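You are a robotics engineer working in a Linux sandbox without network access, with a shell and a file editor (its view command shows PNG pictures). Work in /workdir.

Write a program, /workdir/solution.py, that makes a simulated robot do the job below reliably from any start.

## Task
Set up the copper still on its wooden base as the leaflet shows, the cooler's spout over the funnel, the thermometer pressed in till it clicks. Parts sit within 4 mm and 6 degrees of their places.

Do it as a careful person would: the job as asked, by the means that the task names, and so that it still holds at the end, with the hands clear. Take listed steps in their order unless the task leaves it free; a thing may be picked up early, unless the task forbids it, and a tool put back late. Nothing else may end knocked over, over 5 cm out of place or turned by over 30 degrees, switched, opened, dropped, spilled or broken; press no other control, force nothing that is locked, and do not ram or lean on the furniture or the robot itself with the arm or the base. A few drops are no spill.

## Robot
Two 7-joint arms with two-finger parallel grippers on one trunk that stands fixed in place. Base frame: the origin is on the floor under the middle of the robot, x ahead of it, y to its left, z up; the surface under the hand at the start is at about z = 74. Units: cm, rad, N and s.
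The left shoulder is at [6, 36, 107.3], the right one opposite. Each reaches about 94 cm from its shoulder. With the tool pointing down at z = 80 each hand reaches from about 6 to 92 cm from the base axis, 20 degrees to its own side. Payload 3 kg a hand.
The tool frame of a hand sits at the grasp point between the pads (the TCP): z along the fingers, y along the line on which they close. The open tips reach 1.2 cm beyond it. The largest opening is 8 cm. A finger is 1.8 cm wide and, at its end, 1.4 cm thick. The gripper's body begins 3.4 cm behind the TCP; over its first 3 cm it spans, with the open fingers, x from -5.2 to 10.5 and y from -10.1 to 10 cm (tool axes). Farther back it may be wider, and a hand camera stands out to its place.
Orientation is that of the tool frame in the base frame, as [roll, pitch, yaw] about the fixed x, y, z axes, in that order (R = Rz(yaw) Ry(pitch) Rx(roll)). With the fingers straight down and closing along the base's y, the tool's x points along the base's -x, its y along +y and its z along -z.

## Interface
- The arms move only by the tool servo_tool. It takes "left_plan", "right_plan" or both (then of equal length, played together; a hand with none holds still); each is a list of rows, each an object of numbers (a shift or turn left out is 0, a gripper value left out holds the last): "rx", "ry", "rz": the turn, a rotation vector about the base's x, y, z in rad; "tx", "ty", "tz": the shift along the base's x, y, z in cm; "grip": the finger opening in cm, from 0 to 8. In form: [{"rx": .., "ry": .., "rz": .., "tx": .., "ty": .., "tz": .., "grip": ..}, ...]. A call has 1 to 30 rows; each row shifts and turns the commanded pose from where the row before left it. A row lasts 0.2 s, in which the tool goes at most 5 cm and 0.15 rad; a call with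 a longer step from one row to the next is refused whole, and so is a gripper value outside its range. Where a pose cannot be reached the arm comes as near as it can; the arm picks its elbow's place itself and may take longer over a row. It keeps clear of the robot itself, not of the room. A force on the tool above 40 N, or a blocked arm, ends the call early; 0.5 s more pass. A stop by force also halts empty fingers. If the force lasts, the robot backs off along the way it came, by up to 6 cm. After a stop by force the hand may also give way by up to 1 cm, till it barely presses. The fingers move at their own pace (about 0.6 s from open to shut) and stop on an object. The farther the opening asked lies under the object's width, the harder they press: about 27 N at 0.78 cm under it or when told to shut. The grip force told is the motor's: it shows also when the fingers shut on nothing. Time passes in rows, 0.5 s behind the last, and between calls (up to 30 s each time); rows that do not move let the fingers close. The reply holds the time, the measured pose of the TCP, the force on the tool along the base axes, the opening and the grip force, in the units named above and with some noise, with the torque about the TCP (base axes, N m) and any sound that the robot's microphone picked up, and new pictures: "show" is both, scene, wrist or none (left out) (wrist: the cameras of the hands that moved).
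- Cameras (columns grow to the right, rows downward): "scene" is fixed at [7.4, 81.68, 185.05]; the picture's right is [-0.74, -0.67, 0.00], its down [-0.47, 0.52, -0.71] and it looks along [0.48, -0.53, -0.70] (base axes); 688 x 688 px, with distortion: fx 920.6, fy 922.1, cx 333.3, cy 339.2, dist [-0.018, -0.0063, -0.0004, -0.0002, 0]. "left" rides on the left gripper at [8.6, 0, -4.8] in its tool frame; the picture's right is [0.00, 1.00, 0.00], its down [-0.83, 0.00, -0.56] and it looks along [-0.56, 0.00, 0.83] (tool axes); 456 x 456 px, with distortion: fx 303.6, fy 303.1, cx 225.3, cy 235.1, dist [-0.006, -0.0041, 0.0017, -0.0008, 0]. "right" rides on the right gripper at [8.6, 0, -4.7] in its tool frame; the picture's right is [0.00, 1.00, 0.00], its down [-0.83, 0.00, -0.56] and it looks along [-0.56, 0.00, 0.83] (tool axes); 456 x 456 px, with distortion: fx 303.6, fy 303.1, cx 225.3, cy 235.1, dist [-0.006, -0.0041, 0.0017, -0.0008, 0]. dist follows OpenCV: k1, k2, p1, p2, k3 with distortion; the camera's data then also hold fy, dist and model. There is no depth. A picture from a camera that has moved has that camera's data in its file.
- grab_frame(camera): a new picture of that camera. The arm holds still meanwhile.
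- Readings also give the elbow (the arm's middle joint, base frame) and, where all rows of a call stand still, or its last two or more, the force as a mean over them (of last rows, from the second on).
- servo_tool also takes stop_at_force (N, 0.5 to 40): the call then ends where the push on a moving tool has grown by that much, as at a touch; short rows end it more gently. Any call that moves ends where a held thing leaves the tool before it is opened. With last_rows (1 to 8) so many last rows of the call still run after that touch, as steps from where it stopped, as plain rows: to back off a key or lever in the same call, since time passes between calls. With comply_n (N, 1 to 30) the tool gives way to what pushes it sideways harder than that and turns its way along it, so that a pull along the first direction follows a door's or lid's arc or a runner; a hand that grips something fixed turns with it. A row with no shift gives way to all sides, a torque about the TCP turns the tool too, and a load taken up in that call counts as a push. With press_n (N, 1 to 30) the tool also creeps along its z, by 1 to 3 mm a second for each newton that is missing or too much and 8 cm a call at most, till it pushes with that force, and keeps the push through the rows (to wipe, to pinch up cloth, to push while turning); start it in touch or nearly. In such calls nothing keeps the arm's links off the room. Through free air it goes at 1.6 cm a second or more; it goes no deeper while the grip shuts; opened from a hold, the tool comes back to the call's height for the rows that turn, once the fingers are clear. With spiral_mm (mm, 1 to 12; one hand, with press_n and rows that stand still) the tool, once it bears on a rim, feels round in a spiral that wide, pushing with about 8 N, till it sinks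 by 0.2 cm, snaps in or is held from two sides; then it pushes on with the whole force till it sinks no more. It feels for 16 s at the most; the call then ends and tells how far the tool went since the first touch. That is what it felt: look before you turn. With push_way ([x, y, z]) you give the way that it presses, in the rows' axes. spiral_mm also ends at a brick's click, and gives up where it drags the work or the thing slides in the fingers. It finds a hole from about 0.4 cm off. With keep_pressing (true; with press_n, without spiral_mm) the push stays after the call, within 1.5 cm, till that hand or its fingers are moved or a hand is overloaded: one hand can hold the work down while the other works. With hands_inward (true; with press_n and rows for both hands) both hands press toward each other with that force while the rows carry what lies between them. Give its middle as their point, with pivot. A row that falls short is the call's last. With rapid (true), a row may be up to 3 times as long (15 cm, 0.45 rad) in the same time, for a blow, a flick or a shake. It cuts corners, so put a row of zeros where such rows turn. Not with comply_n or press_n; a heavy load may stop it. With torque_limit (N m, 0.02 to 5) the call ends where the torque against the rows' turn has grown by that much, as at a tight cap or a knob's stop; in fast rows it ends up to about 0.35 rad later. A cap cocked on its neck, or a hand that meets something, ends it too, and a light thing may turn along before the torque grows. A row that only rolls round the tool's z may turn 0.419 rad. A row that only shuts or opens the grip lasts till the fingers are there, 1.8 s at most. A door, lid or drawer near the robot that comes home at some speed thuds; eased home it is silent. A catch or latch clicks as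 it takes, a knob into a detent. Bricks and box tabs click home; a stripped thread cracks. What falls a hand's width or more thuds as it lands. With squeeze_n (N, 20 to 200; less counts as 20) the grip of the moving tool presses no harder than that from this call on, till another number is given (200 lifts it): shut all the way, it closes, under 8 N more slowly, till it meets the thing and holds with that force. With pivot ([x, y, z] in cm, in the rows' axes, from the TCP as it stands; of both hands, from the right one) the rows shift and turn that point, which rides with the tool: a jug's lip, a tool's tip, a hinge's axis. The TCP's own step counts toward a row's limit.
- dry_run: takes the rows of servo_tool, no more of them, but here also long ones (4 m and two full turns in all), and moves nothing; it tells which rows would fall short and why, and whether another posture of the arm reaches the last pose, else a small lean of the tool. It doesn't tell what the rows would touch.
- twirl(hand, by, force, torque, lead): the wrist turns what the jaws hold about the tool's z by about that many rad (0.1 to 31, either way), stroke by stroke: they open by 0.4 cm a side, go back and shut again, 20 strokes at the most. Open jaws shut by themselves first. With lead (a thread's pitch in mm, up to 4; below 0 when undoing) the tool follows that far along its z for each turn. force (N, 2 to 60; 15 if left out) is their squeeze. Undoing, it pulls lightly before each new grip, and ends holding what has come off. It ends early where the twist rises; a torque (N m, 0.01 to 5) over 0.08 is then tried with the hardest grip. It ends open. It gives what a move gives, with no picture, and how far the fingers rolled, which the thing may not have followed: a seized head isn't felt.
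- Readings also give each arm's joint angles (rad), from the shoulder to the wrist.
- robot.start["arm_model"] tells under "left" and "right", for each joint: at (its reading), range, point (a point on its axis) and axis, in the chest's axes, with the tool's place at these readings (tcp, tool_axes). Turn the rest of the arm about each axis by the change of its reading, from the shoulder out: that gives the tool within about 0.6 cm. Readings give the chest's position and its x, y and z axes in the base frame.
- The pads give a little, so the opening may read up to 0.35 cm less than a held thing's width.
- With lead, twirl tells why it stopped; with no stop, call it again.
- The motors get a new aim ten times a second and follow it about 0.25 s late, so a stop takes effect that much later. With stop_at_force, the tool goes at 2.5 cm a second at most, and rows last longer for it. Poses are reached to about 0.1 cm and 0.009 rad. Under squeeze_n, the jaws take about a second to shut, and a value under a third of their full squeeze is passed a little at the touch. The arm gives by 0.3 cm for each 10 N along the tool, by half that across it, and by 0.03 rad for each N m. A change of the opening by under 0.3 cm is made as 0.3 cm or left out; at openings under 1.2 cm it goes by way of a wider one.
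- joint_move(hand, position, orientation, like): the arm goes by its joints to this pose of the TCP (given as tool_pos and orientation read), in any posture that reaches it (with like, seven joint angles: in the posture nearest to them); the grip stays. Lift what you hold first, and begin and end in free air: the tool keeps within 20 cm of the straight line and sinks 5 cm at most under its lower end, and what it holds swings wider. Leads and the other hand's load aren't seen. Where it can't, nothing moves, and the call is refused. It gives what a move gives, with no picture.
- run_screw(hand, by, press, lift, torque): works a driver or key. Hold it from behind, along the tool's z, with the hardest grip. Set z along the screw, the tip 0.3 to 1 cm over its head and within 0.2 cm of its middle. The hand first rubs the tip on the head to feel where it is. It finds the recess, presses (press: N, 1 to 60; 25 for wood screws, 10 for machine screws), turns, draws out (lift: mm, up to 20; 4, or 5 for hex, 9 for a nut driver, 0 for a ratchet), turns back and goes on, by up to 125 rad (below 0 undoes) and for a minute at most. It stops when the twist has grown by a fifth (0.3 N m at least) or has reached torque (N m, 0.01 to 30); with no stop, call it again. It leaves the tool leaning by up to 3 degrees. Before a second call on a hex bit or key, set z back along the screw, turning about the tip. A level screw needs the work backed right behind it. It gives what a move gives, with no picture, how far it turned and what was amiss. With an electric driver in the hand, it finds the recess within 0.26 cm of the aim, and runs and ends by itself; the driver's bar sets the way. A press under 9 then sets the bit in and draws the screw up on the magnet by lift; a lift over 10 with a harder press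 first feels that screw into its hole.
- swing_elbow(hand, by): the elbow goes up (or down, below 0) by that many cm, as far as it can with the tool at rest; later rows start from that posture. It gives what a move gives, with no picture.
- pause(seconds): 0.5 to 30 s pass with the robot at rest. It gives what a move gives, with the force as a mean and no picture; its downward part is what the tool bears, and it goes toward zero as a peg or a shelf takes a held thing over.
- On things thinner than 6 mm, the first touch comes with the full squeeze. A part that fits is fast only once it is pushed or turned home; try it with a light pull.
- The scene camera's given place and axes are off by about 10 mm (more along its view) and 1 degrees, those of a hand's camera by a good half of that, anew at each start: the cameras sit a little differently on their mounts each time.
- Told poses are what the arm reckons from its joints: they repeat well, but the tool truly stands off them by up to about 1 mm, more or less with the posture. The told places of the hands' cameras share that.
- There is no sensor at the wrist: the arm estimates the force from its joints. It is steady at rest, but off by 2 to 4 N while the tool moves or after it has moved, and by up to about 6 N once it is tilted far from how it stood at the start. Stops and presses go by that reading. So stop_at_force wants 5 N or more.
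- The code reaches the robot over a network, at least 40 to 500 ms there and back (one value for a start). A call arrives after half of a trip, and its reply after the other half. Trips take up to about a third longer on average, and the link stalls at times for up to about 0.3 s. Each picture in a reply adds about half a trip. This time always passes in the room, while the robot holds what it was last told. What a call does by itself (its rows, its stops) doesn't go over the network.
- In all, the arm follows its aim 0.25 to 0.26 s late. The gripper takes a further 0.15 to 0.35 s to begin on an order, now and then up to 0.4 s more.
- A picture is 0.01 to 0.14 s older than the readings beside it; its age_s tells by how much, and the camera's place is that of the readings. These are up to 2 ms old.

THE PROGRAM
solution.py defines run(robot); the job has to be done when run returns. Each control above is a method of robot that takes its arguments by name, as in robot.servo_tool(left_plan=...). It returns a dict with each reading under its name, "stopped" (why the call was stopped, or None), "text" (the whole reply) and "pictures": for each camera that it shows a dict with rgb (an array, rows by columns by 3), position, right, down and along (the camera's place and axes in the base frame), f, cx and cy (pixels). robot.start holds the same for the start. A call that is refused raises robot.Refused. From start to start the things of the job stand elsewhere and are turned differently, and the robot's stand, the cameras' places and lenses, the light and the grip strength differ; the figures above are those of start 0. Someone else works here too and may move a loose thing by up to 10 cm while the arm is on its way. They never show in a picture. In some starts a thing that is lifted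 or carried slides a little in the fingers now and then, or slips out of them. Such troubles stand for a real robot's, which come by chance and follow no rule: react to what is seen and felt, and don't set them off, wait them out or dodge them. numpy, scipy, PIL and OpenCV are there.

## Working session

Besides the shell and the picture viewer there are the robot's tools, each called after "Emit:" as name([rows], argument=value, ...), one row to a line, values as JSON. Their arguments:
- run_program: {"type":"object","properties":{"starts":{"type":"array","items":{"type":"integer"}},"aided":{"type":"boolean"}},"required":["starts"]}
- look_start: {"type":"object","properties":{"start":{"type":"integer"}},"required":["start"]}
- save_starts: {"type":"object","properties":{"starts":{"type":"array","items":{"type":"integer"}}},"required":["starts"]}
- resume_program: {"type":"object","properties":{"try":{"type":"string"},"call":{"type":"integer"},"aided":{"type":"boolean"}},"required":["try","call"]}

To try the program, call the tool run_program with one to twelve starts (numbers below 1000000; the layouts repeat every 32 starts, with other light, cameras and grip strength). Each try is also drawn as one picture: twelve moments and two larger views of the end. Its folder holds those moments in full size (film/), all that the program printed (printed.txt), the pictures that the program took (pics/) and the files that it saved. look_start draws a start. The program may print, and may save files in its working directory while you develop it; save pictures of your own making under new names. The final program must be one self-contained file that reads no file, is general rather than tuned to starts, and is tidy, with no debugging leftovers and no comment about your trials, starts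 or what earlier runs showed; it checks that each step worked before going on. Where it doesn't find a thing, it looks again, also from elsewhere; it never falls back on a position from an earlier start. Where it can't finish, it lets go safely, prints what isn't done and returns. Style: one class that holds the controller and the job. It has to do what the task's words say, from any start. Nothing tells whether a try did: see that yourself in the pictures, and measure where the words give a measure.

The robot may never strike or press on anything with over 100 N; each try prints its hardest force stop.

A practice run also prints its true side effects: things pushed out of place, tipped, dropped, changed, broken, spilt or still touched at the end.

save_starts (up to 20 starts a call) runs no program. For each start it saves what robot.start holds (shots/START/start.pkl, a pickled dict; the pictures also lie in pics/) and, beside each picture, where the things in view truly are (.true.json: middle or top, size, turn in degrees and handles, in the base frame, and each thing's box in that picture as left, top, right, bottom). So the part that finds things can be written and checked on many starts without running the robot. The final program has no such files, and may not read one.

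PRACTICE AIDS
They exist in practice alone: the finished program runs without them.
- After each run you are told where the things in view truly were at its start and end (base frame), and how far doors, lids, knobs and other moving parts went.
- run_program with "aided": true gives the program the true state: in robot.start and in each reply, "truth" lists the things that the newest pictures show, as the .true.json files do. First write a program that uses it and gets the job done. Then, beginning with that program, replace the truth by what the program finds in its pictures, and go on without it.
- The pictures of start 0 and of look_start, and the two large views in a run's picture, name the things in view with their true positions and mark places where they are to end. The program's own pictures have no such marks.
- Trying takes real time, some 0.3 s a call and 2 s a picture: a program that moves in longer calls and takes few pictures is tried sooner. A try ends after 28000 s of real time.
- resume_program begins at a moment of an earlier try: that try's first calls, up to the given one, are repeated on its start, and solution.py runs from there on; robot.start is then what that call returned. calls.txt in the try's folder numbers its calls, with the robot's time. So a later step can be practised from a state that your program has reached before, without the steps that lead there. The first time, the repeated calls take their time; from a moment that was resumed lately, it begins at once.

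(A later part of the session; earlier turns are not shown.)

```bash
cd /workdir/dev && ls -la . src && cat build.sh devwrap.py x_survey.py && cat src/10_head.py src/20_models.py src/25_job.py
```

```text
.:
total 39540
drwxr-xr-x 3 agent agent    4096 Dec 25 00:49 .
drwxr-xr-x 7 agent agent    4096 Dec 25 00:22 ..
-rw-r--r-- 1 agent agent    2947 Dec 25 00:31 ba.py
-rw-r--r-- 1 agent agent    2487 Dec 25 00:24 base.py
-rwxr-xr-x 1 agent agent     154 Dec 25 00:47 build.sh
-rw-r--r-- 1 agent agent   10591 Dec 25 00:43 cams.pkl
-rw-r--r-- 1 agent agent 1044197 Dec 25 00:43 cols.pkl
-rw-r--r-- 1 agent agent    3753 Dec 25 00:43 colstat.py
-rw-r--r-- 1 agent agent    1293 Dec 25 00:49 devwrap.py
-rw-r--r-- 1 agent agent     558 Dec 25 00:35 fitall.py
-rw-r--r-- 1 agent agent    7866 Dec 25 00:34 geo.py
-rw-r--r-- 1 agent agent     293 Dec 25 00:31 he.pkl
-rw-r--r-- 1 agent agent   13675 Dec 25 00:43 lib0.py
-rw-r--r-- 1 agent agent     670 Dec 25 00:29 lsheet.py
-rw-r--r-- 1 agent agent 4693582 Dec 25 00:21 m_left0.png
-rw-r--r-- 1 agent agent 4534772 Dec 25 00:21 m_left1.png
-rw-r--r-- 1 agent agent 4615382 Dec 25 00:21 m_right0.png
-rw-r--r-- 1 agent agent 4789843 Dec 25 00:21 m_right1.png
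-rw-r--r-- 1 agent agent 5294206 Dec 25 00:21 m_scene0.png
-rw-r--r-- 1 agent agent 5503675 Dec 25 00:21 m_scene1.png
-rw-r--r-- 1 agent agent     596 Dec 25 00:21 mont.py
-rw-r--r-- 1 agent agent 1253594 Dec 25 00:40 o.png
-rw-r--r-- 1 agent agent 3674402 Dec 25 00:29 o1.png
-rw-r--r-- 1 agent agent 4897510 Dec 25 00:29 o2.png
-rw-r--r-- 1 agent agent    5153 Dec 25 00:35 params.json
-rw-r--r-- 1 agent agent    4719 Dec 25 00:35 shapefit.py
-rw-r--r-- 1 agent agent    5007 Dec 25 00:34 shapes0.py
-rw-r--r-- 1 agent agent     552 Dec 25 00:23 sheet.py
drwxr-xr-x 2 agent agent    4096 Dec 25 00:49 src
-rw-r--r-- 1 agent agent   39215 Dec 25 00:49 still.py
-rw-r--r-- 1 agent agent     936 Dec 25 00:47 t_search.py
-rw-r--r-- 1 agent agent     358 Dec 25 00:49 x_survey.py
-rw-r--r-- 1 agent agent     641 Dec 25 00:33 zoom.py

src:
total 64
drwxr-xr-x 2 agent agent  4096 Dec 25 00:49 .
drwxr-xr-x 3 agent agent  4096 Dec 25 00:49 ..
-rw-r--r-- 1 agent agent  1549 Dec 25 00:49 10_head.py
-rw-r--r-- 1 agent agent  6973 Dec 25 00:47 20_models.py
-rw-r--r-- 1 agent agent  4560 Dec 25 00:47 25_job.py
-rw-r--r-- 1 agent agent  5191 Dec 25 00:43 30_pictures.py
-rw-r--r-- 1 agent agent 17877 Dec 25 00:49 40_class.py
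-rw-r--r-- 1 agent agent  3018 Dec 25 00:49 50_survey.py
-rw-r--r-- 1 agent agent    47 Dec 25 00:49 90_run.py
#!/bin/bash
cd /workdir/dev
cat src/*.py > still.py
if [ -n "$1" ]; then cat still.py devwrap.py $1 > ../solution.py; else cp still.py ../solution.py; fi


import pickle as _pk, time as _tm
np.set_printoptions(suppress=True, precision=2, linewidth=200)
_NAMES={'still base':'base','spirit burner':'burner','stove ring':'stove','copper pot':'pot','rosemary sieve':'sieve','copper dome':'dome','small flask':'flask','small funnel':'funnel','copper cooler':'cooler','copper coil':'coil','swan neck pipe':'pipe','thermometer':'thermometer','pipe holder':'holder','drilled block':'block'}
class Spy:
    """records calls"""
    def __init__(s, robot): s._r=robot; s.start=robot.start; s.calls=[]; s.Refused=robot.Refused; s.truth=robot.start.get('truth')
    def __getattr__(s, name):
        f=getattr(s._r,name)
        def call(**kw):
            r=f(**kw); s.calls.append((name,kw,r)); s.truth=r.get('truth',s.truth)
            if r.get('stopped'): print('   [call %d] STOP'%len(s.calls),r['stopped'])
            extra=[k for k in r if not k.startswith(('left_','right_','chest','left joints','right joints')) and k not in('stopped','text','time_s','pictures','truth','taken')]
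            if extra: print('   [call %d]'%len(s.calls),{k:r[k] for k in extra})
            return r
        return call
    def dump(s, **extra):
        st={k:v for k,v in s.start.items()}
        _pk.dump(dict(start=st,calls=s.calls,**extra),open('log.pkl','wb'))
def run(robot):
    spy=Spy(robot); b=StillBuilder(spy); t=_tm.process_time()
    try:
        print(b.survey(),'cpu',round(_tm.process_time()-t))
        for h in OTHER: print(h,b.mount[h][:3,3],np.degrees(difference(np.eye(4),b.mount[h])[1]))
        print(b.at['base'][:3,3],np.degrees(heading(b.at['base'])))
    finally: spy.dump(mount=b.mount,at=b.at)
"""Set up the copper still on its wooden base, in the order of the leaflet.

Every thing has a small 3-D model. The hand cameras find it by colour, then fit the model's outline
to the edges in the pictures; the same fit calibrates the cameras. Units: cm, rad, N.
"""
from types import SimpleNamespace as Record

import cv2
import numpy as np
from scipy.optimize import least_squares
from scipy.spatial import cKDTree
from scipy.spatial.transform import Rotation


# ---------------------------------------------------------------- poses (4 x 4 matrices)

def pose(shift=(0, 0, 0), turn=(0, 0, 0)):
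    T = np.eye(4)
    T[:3, :3] = cv2.Rodrigues(np.array(turn, float))[0]
    T[:3, 3] = shift
    return T


def spin(angle):
    return pose(turn=(0, 0, angle))


def inverse(T):
    out = np.eye(4)
    out[:3, :3] = T[:3, :3].T
    out[:3, 3] = -T[:3, :3].T @ T[:3, 3]
    return out


def apply(T, points):
    return np.asarray(points, float) @ T[:3, :3].T + T[:3, 3]


def raised(T, height):
    return pose((0, 0, height)) @ T


def difference(start, end):
    """The shift and the turn, about the base axes, that lead from one pose to another."""
    return end[:3, 3] - start[:3, 3], Rotation.from_matrix(end[:3, :3] @ start[:3, :3].T).as_rotvec()


def heading(T):
    return np.arctan2(T[1, 0], T[0, 0])


def lean(T):
    return np.arccos(np.clip(T[2, 2], -1, 1))


def wrap(angle, period=2 * np.pi):
    return (angle + period / 2) % period - period / 2


def unit(v):
    return v / (np.linalg.norm(v, axis=-1, keepdims=True) + 1e-12)


# ---------------------------------------------------------------- models of the things

def skin(rings, paints, crease=0.6):
    """Faces and edges of a surface through rings of points; one paint letter for each band."""
    count, sides = rings.shape[:2]
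    paints = np.array(list(paints.ljust(count - 1, paints[-1])))
    onward = np.roll(rings, -1, axis=1)
    a, b, c, d = rings[:-1], onward[:-1], onward[1:], rings[1:]
    normal = unit(np.cross(c - a, d - b))
    beside = np.roll(normal, 1, axis=1)
    closed = np.allclose(rings[0], rings[-1])
    below = np.concatenate([normal[-1:] if closed else normal[:1], normal])
    above = np.concatenate([normal, normal[-1:]])
    sharp = (below * above).sum(-1) < np.cos(crease)
    sharp[1:-1] |= (paints[1:] != paints[:-1])[:, None]
    last = count - closed

    def flat(*arrays):
        return np.concatenate([array.reshape(-1, *array.shape[2:]) for array in arrays])

    return dict(faces=flat(np.stack([a, b, c], 2), np.stack([a, c, d], 2)), normals=flat(normal, normal),
                paints=np.tile(np.repeat(paints, sides), 2),
                start=flat(rings[:last], a), end=flat(onward[:last], d),
                side1=flat(below[:last], beside), side2=flat(above[:last], normal),
                sharp=flat(sharp[:last], (beside * normal).sum(-1) < 0.2))


def circle(sides):
    """A polygon whose mean radius is 1."""
    angle = np.arange(sides) * 2 * np.pi / sides
    return np.array([np.cos(angle), np.sin(angle)]) * (1 + 3.3 / sides ** 2)


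def lathe(profile, paints, at=(0, 0, 0)):
    """A body of revolution; its (radius, height) profile runs up the outside."""
    radius, height = np.array(profile, float).T
    cos, sin = circle(int(np.clip(8 * round(radius.max() + 1.7), 16, 48)))
    rings = np.stack([np.outer(radius, cos), np.outer(radius, sin), np.outer(height, np.ones_like(cos))], -1)
    return skin(rings + at, paints)


def tube(path, radius, paint, across, sides=12):
    path = np.array(path, float)
    steps = unit(np.diff(path, axis=0))
    along = unit(np.r_[steps[:1], steps[1:] + steps[:-1], steps[-1:]])
    u = unit(np.cross(across, along))
    cos, sin = radius * circle(sides)[..., None]
    return skin(path[:, None] + u[:, None] * cos + np.cross(along, u)[:, None] * sin, paint, crease=2)


def box(low, high, paint, T=np.eye(4)):
    (x0, y0, z0), (x1, y1, z1) = low, high
    corners = np.array([[x0, y0], [x1, y0], [x1, y1], [x0, y1]])
    middle = np.tile(corners.mean(0), (4, 1))
    levels = (middle, z0), (corners, z0), (corners, z1), (middle, z1)
    return skin(apply(T, [np.c_[xy, np.full(4, z)] for xy, z in levels]), paint)


def solid(*pieces):
    """Joins pieces into one shape, with evenly spread points on its surface."""
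    shape = Record(**{key: np.concatenate([piece[key] for piece in pieces]) for key in pieces[0]})
    a, b, c = shape.faces.transpose(1, 0, 2)
    area = np.linalg.norm(np.cross(b - a, c - a), axis=1) / 2
    random = np.random.default_rng(0)
    count = int(max(600, 5 * area.sum()))
    face = random.choice(len(area), count, p=area / area.sum())
    shape.spots = (shape.faces[face] * random.dirichlet((1, 1, 1), count)[..., None]).sum(1)
    shape.spot_normals, shape.spot_paints = shape.normals[face], shape.paints[face]
    shape.faces, shape.normals = shape.faces[area > 1e-6], shape.normals[area > 1e-6]
    shape.middle = (shape.spots.min(0) + shape.spots.max(0)) / 2
    shape.radius = np.linalg.norm(shape.spots - shape.middle, axis=1).max()
    return shape


def coil_path():
    angle = np.linspace(-11 * np.pi, 0, 100)
    helix = np.c_[3.0 * np.cos(angle), 3.0 * np.sin(angle), 6.75 + 1.08 * angle / (2 * np.pi)]
    return np.r_[helix, [(1.8, 0.6, 7.2), (0.4, 0.2, 7.6), (0, 0, 8.0)]]


# Paints: b brass, c copper, d dark wood, g green, k black, o light wood, s steel, t teal, u blue, w white.
SHAPES = dict(
    base=solid(
        box((-15, -9.5, 0), (15, 9.5, 1.8), "d"),
        lathe([(4.22, 1.8), (4.22, 2.45), (2.48, 2.45), (2.48, 1.8)], "b", at=(-7.5, 3, 0)),
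        lathe([(2.89, 1.8), (2.89, 2.4), (2.46, 2.4), (2.46, 1.8)], "b", at=(7.5, -5.5, 0)),
        lathe([(2.8, 1.8), (2.8, 2.35), (0.96, 3.1), (0.96, 9.1), (4.6, 9.1), (4.6, 10.5), (4.3, 10.5),
               (4.07, 9.42), (0, 9.42)], "k", at=(7.5, 3, 0))),
    burner=solid(lathe([(0, 0), (2.4, 0), (2.4, 2.1), (0.7, 2.78), (0.7, 3.3), (0.39, 3.3), (0.39, 3.87),
                        (0, 3.87)], "bbbbbw")),
    stove=solid(
        lathe([(4.32, 0), (4.66, 0), (4.66, 1.2), (4.32, 1.2), (4.32, 0)], "k"),
        lathe([(4.32, 4.6), (4.66, 4.6), (4.66, 6.2), (4.32, 6.2), (4.32, 4.6)], "k"),
        *(box((4.35, -0.48, 1.1), (4.63, 0.48, 4.7), "k", spin(k * np.pi / 3)) for k in range(6))),
    pot=solid(lathe([(0, 0), (3.77, 0), (5.0, 1.2), (5.47, 2.4), (5.6, 3.6), (5.22, 4.9), (4.22, 6.1), (2.48, 7.2),
                     (2.48, 9.8), (2.33, 9.8), (2.33, 6), (0, 6)], "c")),
    sieve=solid(lathe([(0, 0), (2.0, 0), (2.0, 4.2), (2.48, 4.2), (2.48, 4.38), (1.97, 4.38), (0.6, 4.5),
                       (0.6, 6.65), (0.38, 6.85), (0, 6.85)], "sssssgs")),
    dome=solid(lathe([(0, 0), (2.88, 0), (2.88, 1.5), (3.43, 2.1), (3.75, 2.9), (3.75, 3.7), (3.3, 4.7), (2.15, 5.7),
                      (1.15, 6.44), (1.15, 8.6), (0.83, 8.6), (0.64, 8.38), (0.64, 6), (0, 6)], "ccccccccbbbc")),
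    flask=solid(lathe([(0, 0), (2.4, 0), (2.4, 1.47), (1.1, 3.42), (1.1, 4.65), (0.75, 4.65), (0.75, 3), (0, 3)],
                      "t")),
    funnel=solid(lathe([(0, 0), (0.4, 0), (0.5, 1), (1.9, 1.9), (1.93, 2.75), (1.93, 2.85), (1.68, 2.85), (1.68, 2.0),
                        (0, 1)], "ssssuus")),
    cooler=solid(
        lathe([(0, 0), (4, 0), (4, 8.48), (3.75, 8.48), (3.75, 0.3), (0, 0.3)], "c"),
        tube([(0, -3.9, 0.77), (0, -7.9, 0.69), (0, -8.5, 0.32)], 0.37, "b", across=(1, 0, 0))),
    coil=solid(
        tube(coil_path(), 0.42, "c", across=(0, 0.02, 1), sides=8),
        lathe([(0, 0), (3.56, 0), (3.56, 0.4), (0, 0.4)], "c"),
        lathe([(0.38, 7.8), (0.38, 9.0), (1.15, 9.0), (1.15, 11.17), (0.83, 11.17), (0.64, 10.94), (0.64, 9.4),
               (0, 9.4)], "cbbbbc")),
    pipe=solid(
        lathe([(0, 3.6), (0.55, 3.6), (0.55, 5.0), (1.04, 5.0), (1.04, 5.6), (0.79, 5.6), (0.79, 9.2), (0.49, 9.2),
               (0.31, 8.92), (0.31, 7), (0, 7)], "bbbbbc", at=(-7.5, 0, 0)),
        lathe([(0, 0), (0.55, 0), (0.55, 1.4), (1.04, 1.4), (1.04, 2.0), (0, 2.0)], "b", at=(7.5, 0, 0)),
        tube([(-6.84, 0, 6.46), (-3.48, 0, 8.38), (1.53, 0, 7.8), (6.99, 0, 4.84), (7.5, 0, 3.77), (7.5, 0, 1.9)],
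             0.57, "c", across=(0, 1, 0))),
    thermometer=solid(lathe([(0, 0), (0.25, 0), (0.25, 2.1), (0.64, 2.1), (0.64, 3.05), (1.69, 3.05), (1.69, 4.25),
                             (1.49, 4.44), (0, 4.44)], "ssbbsssw")),
    holder=solid(box((-9.8, -3.2, 0), (-5.5, 3.2, 6.58), "o"), box((-5.5, -3.2, 0), (9.8, 3.2, 2.96), "o")),
    block=solid(box((-5, -2.5, 0), (5, 2.5, 3), "o")),
)


# Mean and spread of (log red/green, log blue/green, log brightness) against the table top.
COLOURS = dict(
    b=((0.25, -0.63, -0.55), (0.09, 0.20, 0.55)), c=((0.52, -0.48, -0.75), (0.14, 0.22, 0.70)),
    d=((0.24, -0.24, -0.65), (0.05, 0.07, 0.45)), g=((-0.16, -0.31, -0.80), (0.06, 0.10, 0.50)),
    k=((0.00, 0.00, -1.25), (0.07, 0.09, 0.38)), o=((0.20, -0.34, -0.40), (0.05, 0.09, 0.45)),
    s=((0.00, -0.04, -0.30), (0.06, 0.10, 0.45)), t=((-0.27, -0.04, -0.05), (0.11, 0.07, 0.50)),
    u=((0.00, 0.27, -0.55), (0.07, 0.13, 0.50)), w=((-0.02, 0.01, 0.30), (0.05, 0.06, 0.30)),
)

# What stands in what at the start.
RACKS = dict(holder=dict(pipe=pose((0, 0, 1.6))),
             block=dict(funnel=pose((2.7, 0, 1.9)), thermometer=pose((-2.7, 0, 0.88))))


def step(hand, on, seat, depth, grip, width, folds=0, wall=0.0):
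    """One step of the leaflet: the part sits at `seat` in the frame of the part `on`, `depth` below where it
    first touches. It is held at the height `grip`, where it is `width` thick: across its axis, or by its wall
    at the radius `wall`. It fits in `folds` turns about its axis (0: in any)."""
    return Record(hand=hand, on=on, seat=pose(seat), depth=depth, grip=grip, width=width, folds=folds, wall=wall)


STEPS = dict(
    burner=step("left", "base", (-7.5, 3, 1.8), 0.65, 2.0, 4.8),
    stove=step("left", "base", (-7.5, 3, 1.8), 0.65, 5.6, 0.34, folds=6, wall=4.49),
    pot=step("left", "stove", (0, 0, 5.4), 0.8, 8.9, 4.96),
    sieve=step("left", "pot", (0, 0, 5.6), 4.2, 6.1, 1.2),
    dome=step("left", "pot", (0, 0, 8.6), 1.5, 7.9, 2.3),
    flask=step("left", "base", (7.5, -5.5, 1.8), 0.6, 4.6, 2.2),
    funnel=step("right", "flask", (0, 0, 3.4), 1.3, 2.85, 3.85),
    cooler=step("right", "base", (7.5, 3, 9.42), 1.1, 7.8, 0.25, folds=1, wall=3.87),
    coil=step("right", "cooler", (0, 0, 0.3), 8.2, 10.3, 2.3),
    pipe=step("right", "dome", (7.5, 0, 3.6), 1.4, 8.09, 1.14, folds=1),
    thermometer=step("left", "pipe", (-7.5, 0, 7.1), 2.1, 4.0, 3.38),
)
KEYED = {"base": 1, "holder": 1, "block": 1, "pipe": 1, "cooler": 1, "stove": 6, "coil": 1}


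# ---------------------------------------------------------------- the robot

DOWN = np.diag([-1.0, 1, -1, 1])
SHOULDERS = dict(left=np.array([6, 36, 107.3]), right=np.array([6, -36, 107.3]))
OTHER = dict(left="right", right="left")
UPPER_ARM, FOREARM, WRIST_OFFSET, WRIST_TO_TCP = 32.66, 39.28, 8.8, 20.7
FULL_STRETCH = 71.6
TABLE_HEIGHT = 74.0
WORK_AREA = (48, 104), (-48, 58)

FINGER = solid(box((-1.05, -0.05, -1.1), (1.05, 1.6, 1.35), "k"), box((-1.3, 0.6, -4), (1.3, 2.7, -0.3), "w"))
PALM = solid(box((-2.8, -10.3, -11), (2.8, 10.3, -3.4), "w"), box((-5.3, -5.3, -30), (5.3, 5.3, -11), "w"))

# Balls (x, y, z, radius) that cover the hand and, from its pad outward, a finger.
HAND_BALLS = np.array(
    [(x, y, -4.8, 1.35) for x in (-0.9, 0.9) for y in np.linspace(-8.8, 8.8, 13)]
    + [(0, y, -8, 2.9) for y in np.linspace(-7.4, 7.4, 7)]
    + [(-3.7, y, z, 1.6) for y in (-0.8, 0.8) for z in (-5, -7)]
    + [(9, 0, -5.6, 2.3), (6, 0, -8.2, 1.3), (0, 0, -14, 5.2), (0, 0, -20, 5.5), (0, 0, -26, 6)])
FINGER_BALLS = np.array([(-0.35, 0.7, 0.5, 0.72), (0.35, 0.7, 0.5, 0.72), (-0.35, 0.8, -0.6, 0.8),
                         (0.35, 0.8, -0.6, 0.8), (0, 1.3, -2.2, 1.3)])


def finger_balls(opening):
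    one = FINGER_BALLS + [0, opening / 2, 0, 0]
    return np.r_[one, one * [1, -1, 1, 1]]


def tool_pose(point, yaw=0.0, tilt=0.0):
    """Fingers down, leaning by `tilt` so that they point away along the direction `yaw`."""
    return pose(point, (0, 0, yaw)) @ pose(turn=(0, -tilt, 0)) @ DOWN


def posture(hand, tools):
    """For tool poses: the distance from shoulder to wrist, the wrist's roll, and how far it is bent back."""
    z = tools[..., :3, 2]
    flange = tools[..., :3, 3] - WRIST_TO_TCP * z - SHOULDERS[hand]
    outward = unit(flange * [1, 1, 0])
    forward = unit(outward - (outward * z).sum(-1, keepdims=True) * z)
    across = flange - (flange * z).sum(-1, keepdims=True) * z
    far = np.linalg.norm(flange, axis=-1, keepdims=True) > 70
    wrist = flange - WRIST_OFFSET * np.where(far, unit(across), forward)
    stretch = np.linalg.norm(wrist, axis=-1)
    roll = np.arctan2((forward * tools[..., :3, 1]).sum(-1), -(forward * tools[..., :3, 0]).sum(-1))
    opening = np.clip((FOREARM ** 2 + stretch ** 2 - UPPER_ARM ** 2) / (2 * FOREARM * stretch), -1, 1)
    slope = np.arccos(opening) - np.arcsin(wrist[..., 2] / stretch) + 0.21
    return stretch, roll, slope - np.arctan2(-z[..., 2], (z * outward).sum(-1))
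```

```bash
cd /workdir/dev && cat src/30_pictures.py src/40_class.py
```

```text
# ---------------------------------------------------------------- pictures

def make_view(picture):
    """An undistorted picture with its colour gradients and the camera's told pose."""
    lens = np.array([[picture["f"], 0, picture["cx"]], [0, picture.get("fy", picture["f"]), picture["cy"]], [0, 0, 1]])
    distortion = np.array(picture.get("dist", np.zeros(5)), float)
    rgb = cv2.undistort(np.ascontiguousarray(picture["rgb"]), lens, distortion)
    told = pose(picture["position"])
    told[:3, :3] = Rotation.from_matrix(np.array([picture[k] for k in ("right", "down", "along")]).T).as_matrix()
    lab = cv2.cvtColor(rgb.astype(np.float32) / 255, cv2.COLOR_RGB2Lab) * np.float32([1, 1.3, 1.3])
    lab = cv2.GaussianBlur(lab, (0, 0), 0.7)
    gx, gy = cv2.Scharr(lab, -1, 1, 0, scale=1 / 32), cv2.Scharr(lab, -1, 0, 1, scale=1 / 32)
    return Record(rgb=rgb, told=told, focal=np.diag(lens)[:2], centre=lens[:2, 2], size=np.array(rgb.shape[1::-1]),
                  gx=gx, gy=gy)


def project(view, points):
    return points[..., :2] / np.maximum(points[..., 2:], 0.1) * view.focal + view.centre


def inside(view, pixels):
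    return ((pixels > 4) & (pixels < view.size - 5)).all(-1)


def sample(image, pixels):
    """The image at a 2-D array of pixels."""
    chunks = [pixels[k:k + 30000].astype(np.float32) for k in range(0, len(pixels), 30000)]
    return np.concatenate([cv2.remap(image, chunk, None, cv2.INTER_LINEAR) for chunk in chunks])


def unhidden(points, bodies):
    """Which points no body hides; the points and the (shape, pose) pairs are in the camera's frame."""
    clear = np.ones(len(points), bool)
    if not len(points):
        return clear
    rays = points[:, :2] / points[:, 2:]
    for shape, T in bodies:
        middle = apply(T, shape.middle)
        nearest = np.clip(points @ middle / (points ** 2).sum(1), 0, 1)[:, None] * points
        behind = np.flatnonzero(clear & (np.linalg.norm(nearest - middle, axis=1) < shape.radius + 0.3))
        if not len(behind):
            continue
        facing = ((inverse(T)[:3, 3] - shape.faces[:, 0]) * shape.normals).sum(1) > 1e-3
        faces = apply(T, shape.faces[facing])
        flat = faces[..., :2] / np.maximum(faces[..., 2:], 1e-3)
        faces = faces[(flat.max(1) > rays[behind].min(0)).all(1) & (flat.min(1) < rays[behind].max(0)).all(1)]
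        dual = np.cross(faces[:, [1, 2, 0]], faces[:, [2, 0, 1]])
        dual /= (dual[:, 0] * faces[:, 0]).sum(1)[:, None, None] + 1e-12
        u, v, w = np.einsum("fki,pi->kfp", dual.astype(np.float32), points[behind].astype(np.float32), optimize=True)
        clear[behind] = ~((u > 0) & (v > 0) & (w > 0) & (u + v + w > 1 + 0.15 / points[behind, 2])).any(0)
    return clear


def outline(view, shape, T, others=(), spacing=4.0):
    """Evenly spaced points on the visible silhouette and creases of a shape, posed in the camera's frame."""
    to_eye = inverse(T)[:3, 3] - shape.start
    front1, front2 = (to_eye * shape.side1).sum(1) > 0, (to_eye * shape.side2).sum(1) > 0
    drawn = np.flatnonzero((front1 != front2) | (shape.sharp & front1))
    a, b = apply(T, shape.start[drawn]), apply(T, shape.end[drawn])
    stroke = project(view, b) - project(view, a)
    length = np.linalg.norm(stroke, axis=1) * (np.minimum(a[:, 2], b[:, 2]) > 1.5)
    total = np.cumsum(length)
    marks = np.arange(spacing / 2, length.sum() - 1e-6, spacing)
    edge = np.searchsorted(total, marks)
    points = b[edge] + ((total[edge] - marks) / length[edge])[:, None] * (a - b)[edge]
    keep = np.flatnonzero(inside(view, project(view, points)))
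    keep = keep[unhidden(points[keep], [*others, (shape, T)])]
    return Record(points=apply(inverse(T), points[keep]), pixels=project(view, points[keep]),
                  normals=unit(stroke[edge[keep]])[:, ::-1] * [1, -1])


def edge_strength(view, pixels, normals, smear=(0,)):
    """How strong the colour gradient is across an outline, and how much (0 to 1) it looks like that edge."""
    normals = normals.astype(np.float32)
    nx, ny = normals[..., :1], normals[..., 1:]
    gx, gy = (np.mean([sample(g, pixels + shift * normals[..., ::-1] * [1, -1]) for shift in smear], axis=0)
              for g in (view.gx, view.gy))
    across = np.linalg.norm(gx * nx + gy * ny, axis=-1)
    merit = np.maximum(across - 1.5 * np.linalg.norm(gx * ny - gy * nx, axis=-1) - 0.4, 0)
    return across, merit / (merit + 2)


def match(view, line, reach):
    """For each point of an outline: the offset along its normal to the likeliest edge, and that edge's merit."""
    offsets = np.arange(-reach - 0.5, reach + 0.51, 0.5)
    normals = line.normals[:, None]
    strength, merit = edge_strength(view, line.pixels[:, None] + offsets[:, None] * normals, normals, (-1.2, 0, 1.2))
    before, here, after = strength[:, :-2], strength[:, 1:-1], strength[:, 2:]
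    merit = merit[:, 1:-1] * (here >= before) * (here > after)
    best = np.arange(len(merit)), (merit * np.exp(-(offsets[1:-1] / reach) ** 2)).argmax(1)
    fraction = (before[best] - after[best]) / np.minimum(before[best] - 2 * here[best] + after[best], -1e-6)
    return offsets[1:-1][best[1]] + 0.25 * np.clip(fraction, -1, 1), merit[best]


def paint_maps(view, white):
    """How much (0 to 1) each pixel looks like each paint, given the table's colour in this picture."""
    colour = np.log(cv2.GaussianBlur(view.rgb.astype(np.float32), (0, 0), 0.8) + 4) - white
    tone = np.dstack([colour[..., 0] - colour[..., 1], colour[..., 2] - colour[..., 1], colour.mean(-1)])
    return {paint: np.float32((1 + (((tone - mean) / spread) ** 2).sum(-1) / 8) ** -3)
            for paint, (mean, spread) in COLOURS.items()}


class StillBuilder:
    """The controller and the job."""

    def __init__(self, robot):
        self.robot = robot
        self.now = dict(robot.start)
        self.aim = {hand: self.tool(hand) for hand in OTHER}
        self.camera = {hand: inverse(self.tool(hand)) @ make_view(robot.start["pictures"][hand]).told
                       for hand in OTHER}
        self.mount = {hand: np.eye(4) for hand in OTHER}
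        self.table = TABLE_HEIGHT
        self.at = {}
        self.held = None
        self.done = []

    # ------------------------------------------------------------ moving

    def tool(self, hand):
        T = pose(self.now[hand + "_tool_pos"])
        T[:3, :3] = Rotation.from_euler("xyz", self.now[hand + "_orientation"]).as_matrix()
        return T

    def opening(self, hand):
        return self.now[hand + "_gripper_width"]

    def servo(self, hand, rows, **options):
        reply = self.robot.servo_tool(**{hand + "_plan": rows}, **options)
        self.now.update(reply)
        return reply["stopped"]

    def move(self, hand, *goals, stride=4.0, grip=None, **options):
        """Goes through the goals in straight lines; tells whether the hand got there."""
        rows = []
        for goal in goals:
            shift, turn = difference(self.aim[hand], goal)
            count = int(np.ceil(max(np.linalg.norm(shift) / stride, np.linalg.norm(turn) / 0.14, 0.01)))
            row = dict(zip(("tx", "ty", "tz", "rx", "ry", "rz"), map(float, np.r_[shift, turn] / count)))
            rows += [row] * count + [{}]
            self.aim[hand] = goal
        if grip is not None:
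            rows[0] = dict(rows[0], grip=float(grip))
        stopped = None
        while rows and not stopped:
            stopped, rows = self.servo(hand, rows[:30], **options), rows[30:]
        shift, turn = difference(self.tool(hand), self.aim[hand])
        arrived = not stopped and np.linalg.norm(shift) < 0.5 and np.linalg.norm(turn) < 0.05
        if not arrived:
            self.aim[hand] = self.tool(hand)
        if self.held:
            self.at[self.held.name] = self.tool(self.held.hand) @ self.held.grip
        return arrived

    def set_grip(self, hand, opening, **options):
        self.servo(hand, [{"grip": float(opening)}], **options)

    def reachable(self, hand, T, limit=FULL_STRETCH - 0.6):
        """The pose, drawn toward the shoulder as far as the arm's length asks for."""
        inward = pose(-0.3 * unit((T[:3, 3] - SHOULDERS[hand]) * [1, 1, 0]))
        for _ in range(100):
            if posture(hand, T)[0] < limit:
                break
            T = inward @ T
        return T

    def obstacles(self, but=()):
        points = [apply(T, SHAPES[name].spots) for name, T in self.at.items() if name not in but]
        return cKDTree(np.concatenate(points or [np.zeros((1, 3))]))

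    @staticmethod
    def clearance(tools, balls, obstacles):
        """For each tool pose, the least distance (up to 3 cm) between its balls and the obstacles."""
        centres = np.einsum("nij,bj->nbi", tools[:, :3, :3], balls[:, :3]) + tools[:, None, :3, 3]
        gaps = np.empty(centres.shape[:2])
        for radius in set(balls[:, 3]):
            alike = balls[:, 3] == radius
            gaps[:, alike] = obstacles.query(centres[:, alike], distance_upper_bound=radius + 3)[0] - radius
        return np.minimum(gaps.min(1), 3)

    def travel(self, hand, goal, grip=None):
        """Goes up, across and down to the goal, no higher than the hand and its load need to pass everything."""
        start = self.aim[hand]
        balls = np.r_[HAND_BALLS, finger_balls(self.opening(hand)), finger_balls(grip or self.opening(hand))]
        load = self.held if self.held and self.held.hand == hand else None
        if load:
            spots = apply(load.grip, SHAPES[load.name].spots[:300])
            balls = np.r_[balls, np.c_[spots, np.full(len(spots), 0.2)]]
        obstacles = self.obstacles(but=[load.name] if load else [])
        for level in np.arange(min(start[2, 3], goal[2, 3]), self.table + 48, 1.5):
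            corners = [self.reachable(hand, raised(T, level - T[2, 3])) if level > T[2, 3] else T
                       for T in (start, goal)]
            shift, turn = difference(*corners)
            if np.linalg.norm(turn) > 2:
                corners.insert(1, self.reachable(hand, tool_pose(corners[0][:3, 3] + shift / 2, tilt=0.3)))
            way = np.array([pose(a[:3, 3] + share * shift, share * turn) @ pose(-a[:3, 3]) @ a
                            for a, b in zip(corners, corners[1:]) for shift, turn in [difference(a, b)]
                            for share in np.linspace(0, 1, 30)])
            if self.clearance(way, balls, obstacles).min() > 1.6:
                break
        goals = [T for T in corners if T is not start and T is not goal] + [goal]
        return self.move(hand, *goals, stride=3.0 if load else 4.5, grip=grip)

    def park(self, hand):
        side = np.sign(SHOULDERS[hand][1])
        self.travel(hand, tool_pose((48, 42 * side, self.table + 30)), grip=8)

    def viewpoint(self, hand, point, distance, yaw, tilt):
        """The tool pose whose camera looks at the point from that distance."""
        T = tool_pose((0, 0, 0), yaw, tilt)
        return self.reachable(hand, pose(point - apply(T @ self.camera[hand], (0, 0, distance))) @ T)

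    # ------------------------------------------------------------ seeing

    def look(self, hand):
        view = make_view(self.robot.grab_frame(camera=hand)["pictures"][hand])
        view.hand, view.paints = hand, None
        view.tool = view.told @ inverse(self.camera[hand])
        view.robot = [(PALM, self.tool(OTHER[hand]))]
        for each, tool in ((hand, view.tool), (OTHER[hand], self.tool(OTHER[hand]))):
            view.robot += [(FINGER, tool @ spin(turn) @ pose((0, self.opening(each) / 2, 0))) for turn in (0, np.pi)]
        view.slack = np.eye(4)
        return view

    def from_camera(self, view):
        """What takes the base frame into the view's camera frame."""
        return inverse(view.told @ self.mount[view.hand] @ view.slack)

    def screens(self, view, but=()):
        """The bodies that may hide something in this view, in the camera's frame."""
        into = self.from_camera(view)
        things = [(SHAPES[name], T) for name, T in self.at.items() if name not in but]
        return [(shape, into @ T) for shape, T in view.robot + things]

    def trace(self, view, name, spacing=4.0):
        return outline(view, SHAPES[name], self.from_camera(view) @ self.at[name], self.screens(view, [name]), spacing)

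    def paints(self, view):
        if view.paints is None:
            top = np.stack(np.meshgrid(*(np.arange(low + 6, high - 4, 1.5) for low, high in WORK_AREA), self.table), -1)
            top = apply(self.from_camera(view), top.reshape(-1, 3))
            top = top[inside(view, project(view, top))]
            top = top[unhidden(top, self.screens(view))]
            image = np.log(view.rgb.astype(np.float32) + 4)
            colours = sample(image, project(view, top)[:, None])[:, 0] if len(top) > 20 else image.reshape(-1, 3)
            grey = np.ptp(colours, axis=1) < max(0.22, np.percentile(np.ptp(colours, axis=1), 10))
            view.paints = paint_maps(view, np.median(colours[grey], axis=0))
        return view.paints

    def evidence(self, views, name):
        """How well the views bear out a thing's pose: its share of outline on edges, the match of its colours,
        and the length of outline in view (in samples)."""
        hits, colours = [], []
        shape = SHAPES[name]
        for view in views:
            line = self.trace(view, name)
            if len(line.pixels) < 8:
                continue
            offset, merit = match(view, line, 1.5)
            hits.append((np.abs(offset) < 1.2) & (merit > 0.15))
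            T = self.from_camera(view) @ self.at[name]
            spots = apply(T, shape.spots[:500])
            facing = (shape.spot_normals[:500] @ T[:3, :3].T * unit(spots)).sum(1) < -0.25
            seen = np.flatnonzero(facing & inside(view, project(view, spots)))
            seen = seen[unhidden(spots[seen], self.screens(view))]
            for paint in set(shape.spot_paints[seen]):
                pixels = project(view, spots[seen[shape.spot_paints[seen] == paint]])
                colours.append(sample(self.paints(view)[paint], pixels[:, None])[:, 0])
        if not colours:
            return Record(edges=0.0, colour=0.0, count=0)
        hits = np.concatenate(hits)
        return Record(edges=hits.mean(), colour=np.concatenate(colours).mean(), count=len(hits))

    def scan(self, views, names, frame, *axes):
        """Moves the things together, on a grid of shifts and turns in `frame`, to where their outlines fit best."""
        grid = np.stack(np.meshgrid(*axes), -1).reshape(-1, 6)
        moves = np.tile(np.eye(4), (len(grid), 1, 1))
        moves[:, :3, :3], moves[:, :3, 3] = Rotation.from_rotvec(grid[:, 3:]).as_matrix(), grid[:, :3]
        moves = frame @ moves @ inverse(frame)
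        score = -1e-3 * np.abs(grid).sum(1)
        for view in views:
            into = self.from_camera(view) @ moves
            for name in names:
                line = self.trace(view, name, spacing=7)
                if len(line.points):
                    points = apply(self.at[name], line.points) @ into[:, :3, :3].transpose(0, 2, 1) + into[:, None, :3, 3]
                    score += edge_strength(view, project(view, points), line.normals[None])[1].sum(1)
        for name in names:
            self.at[name] = moves[score.argmax()] @ self.at[name]

    def fit(self, views, freedom, reaches=(3, 2, 1.5), mount=0.0):
        """Robust least squares of outlines against edges. `freedom` gives for each thing a frame and how far
        (six standard deviations) it may shift and turn in it; `mount` lets the camera's mounting change, too."""
        names, hand = list(freedom), views[0].hand
        spread = np.array([freedom[name][1] for name in names] + [[0.03] * 3 + [0.001] * 3] * len(views)
                          + [np.multiply(mount, [1, 1, 1, 0.02, 0.02, 0.02])]).ravel() + 1e-5
        before, mounted = {name: self.at[name] for name in names}, self.mount[hand]
        total = np.zeros(len(spread))
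        for view in views:
            view.slack = np.eye(4)
        for reach in reaches:
            slopes, offsets, merits = [np.zeros((0, len(spread)))], [[]], [[]]
            for j, view in enumerate(views):
                into = self.from_camera(view)
                for i, name in enumerate(names):
                    line = self.trace(view, name)
                    if len(line.points) < 5:
                        continue
                    points = apply(into @ self.at[name], line.points)
                    pull = line.normals * view.focal / points[:, 2:]
                    pull = np.c_[pull, -(pull * points[:, :2]).sum(1) / points[:, 2]]
                    frame = into @ freedom[name][0]
                    own = pull @ frame[:3, :3]
                    slope = np.zeros((len(points), len(spread) // 6, 6))
                    slope[:, i] = np.c_[own, np.cross(apply(inverse(frame), points), own)]
                    slope[:, len(names) + j] = slope[:, -1] = -np.c_[pull, np.cross(points, pull)]
                    slopes.append(slope.reshape(len(points), -1))
                    offset, merit = match(view, line, reach)
                    offsets.append(offset)
                    merits.append(merit)
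            slope, offset, merit = np.concatenate(slopes) * spread, np.concatenate(offsets), np.concatenate(merits)
            change = np.zeros(len(spread))
            for _ in range(6):
                weight = merit / (1 + ((offset - slope @ change) / (0.3 * reach)) ** 2)
                change = np.linalg.solve(slope.T * weight @ slope + np.eye(len(spread)),
                                         slope.T @ (weight * offset) - total / spread)
            total += change * spread
            steps = [pose(x[:3], x[3:]) for x in total.reshape(-1, 6)]
            for name, moved in zip(names, steps):
                self.at[name] = freedom[name][0] @ moved @ inverse(freedom[name][0]) @ before[name]
            for view, moved in zip(views, steps[len(names):]):
                view.slack = moved
            self.mount[hand] = mounted @ steps[-1]

    def standing(self, name, shift=1.0, rise=0.0):
        """The freedom of a thing that stands upright."""
        return pose(self.at[name][:3, 3]), (shift, shift, rise, 0, 0, 0.2 * (name in KEYED))

    def snap_to(self, views, names, span, pitch=0.2, turn=0.0):
        """Finds things that stand together within `span` and `turn` of where they are thought to be."""
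        shifts = np.arange(-span, span + 1e-6, pitch)
        turns = np.arange(-turn, turn + 1e-6, pitch / SHAPES[names[0]].radius) if turn else 0
        self.scan(views, names, pose(self.at[names[0]][:3, 3]), shifts, shifts, 0, 0, 0, turns)
        self.fit(views, {name: self.standing(name) for name in names})

    def find_turn(self, views, name):
        """Finds which way a round thing with a spout, posts or a winding is turned."""
        if name not in ("cooler", "stove", "coil"):
            return
        start, scores = self.at[name], {}
        for turn in np.arange(0, 2 * np.pi / KEYED[name], 0.07):
            scores[turn] = 0
            for view in views:
                line = outline(view, SHAPES[name], self.from_camera(view) @ start @ spin(turn), spacing=2.5)
                if len(line.pixels):
                    scores[turn] += (edge_strength(view, line.pixels[None], line.normals[None])[1] - 0.2).sum()
        self.at[name] = start @ spin(max(scores, key=scores.get))
        self.fit(views, {name: self.standing(name)})

    def candidates(self, views, members, level, yaws, count):
        """The places on a level where the colours of the views suit a group of (name, relative pose) best."""
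        pitch = 1.4 if SHAPES[members[0][0]].radius > 8 else 0.9
        grid = np.stack(np.meshgrid(*(np.arange(low, high, pitch) for low, high in WORK_AREA), level), -1).reshape(-1, 3)
        probes = [(paint, apply(T, shape.spots[chosen]), shape.spot_normals[chosen] @ T[:3, :3].T)
                  for name, T in members for shape in [SHAPES[name]] for paint in sorted(set(shape.spot_paints))
                  for chosen in [np.flatnonzero((shape.spot_paints == paint) & (shape.spot_normals[:, 2] > -0.3))[:24]]
                  if len(chosen) > 5]
        score, seen = np.zeros((2, len(yaws), len(grid)))
        for view in views:
            into = self.from_camera(view)
            places = apply(into, grid)
            near = np.flatnonzero(inside(view, project(view, places)))
            near = near[unhidden(places[near], self.screens(view)[:len(view.robot)])]
            for k, yaw in enumerate(yaws if len(near) else ()):
                turn = (into @ spin(yaw))[:3, :3]
                for paint, spots, normals in probes:
                    facing = -unit(places[near]) @ turn @ normals.T
                    for gap, weight in ((0, np.maximum(facing, 0)), (1.2, -1.0 * (np.abs(facing) < 0.35))):
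                        pixels = project(view, np.float32(places[near, None] + (spots + gap * normals) @ turn.T))
                        weight = weight * inside(view, pixels) * (0.2 if paint in "sw" else 1)
                        score[k, near] += (sample(self.paints(view)[paint], pixels) * weight).sum(1)
                        seen[k, near] += np.maximum(weight, 0).sum(1)
        score /= seen + 2
        others = self.obstacles(but=[name for name, _ in members])
        score[:, others.query(grid + [0, 0, 1.2], distance_upper_bound=1)[0] < 1] = 0
        found = []
        for _ in range(count):
            k, best = np.unravel_index(score.argmax(), score.shape)
            found.append(pose(grid[best], (0, 0, yaws[k])))
            alike = np.abs(wrap(yaws - yaws[k])) < 0.5
            score[np.ix_(alike, np.linalg.norm(grid - grid[best], axis=1) < 2.5)] = -1
        return found

    def search(self, views, name):
        """Looks for a thing, with what it holds, all over the table; tells whether it was found."""
        members = [(name, np.eye(4))] + [item for item in RACKS.get(name, {}).items() if item[0] not in self.done]
        names = [each for each, _ in members]
        for each in names:
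            self.at.pop(each, None)
        swept = name in ("base", *RACKS)
        yaws = np.arange(-np.pi, np.pi, 0.13) if swept else np.zeros(1)
        best, places = 0, {}
        for T in self.candidates(views, members, self.table, yaws, count=5):
            self.at.update({each: T @ relative for each, relative in members})
            self.snap_to(views, names, span=1.5, pitch=0.25, turn=0.1 * swept)
            for each in names:
                self.find_turn(views, each)
            proof = [self.evidence(views, each) for each in names]
            score = np.mean([p.edges * min(p.colour, 0.4) / 0.4 * min(p.count / 40, 1) for p in proof])
            if score > best:
                best, places = score, {each: self.at[each] for each in names}
        for each in names:
            del self.at[each]
        self.score = best
        if best > 0.3:
            self.at.update(places)
        return best > 0.3
```

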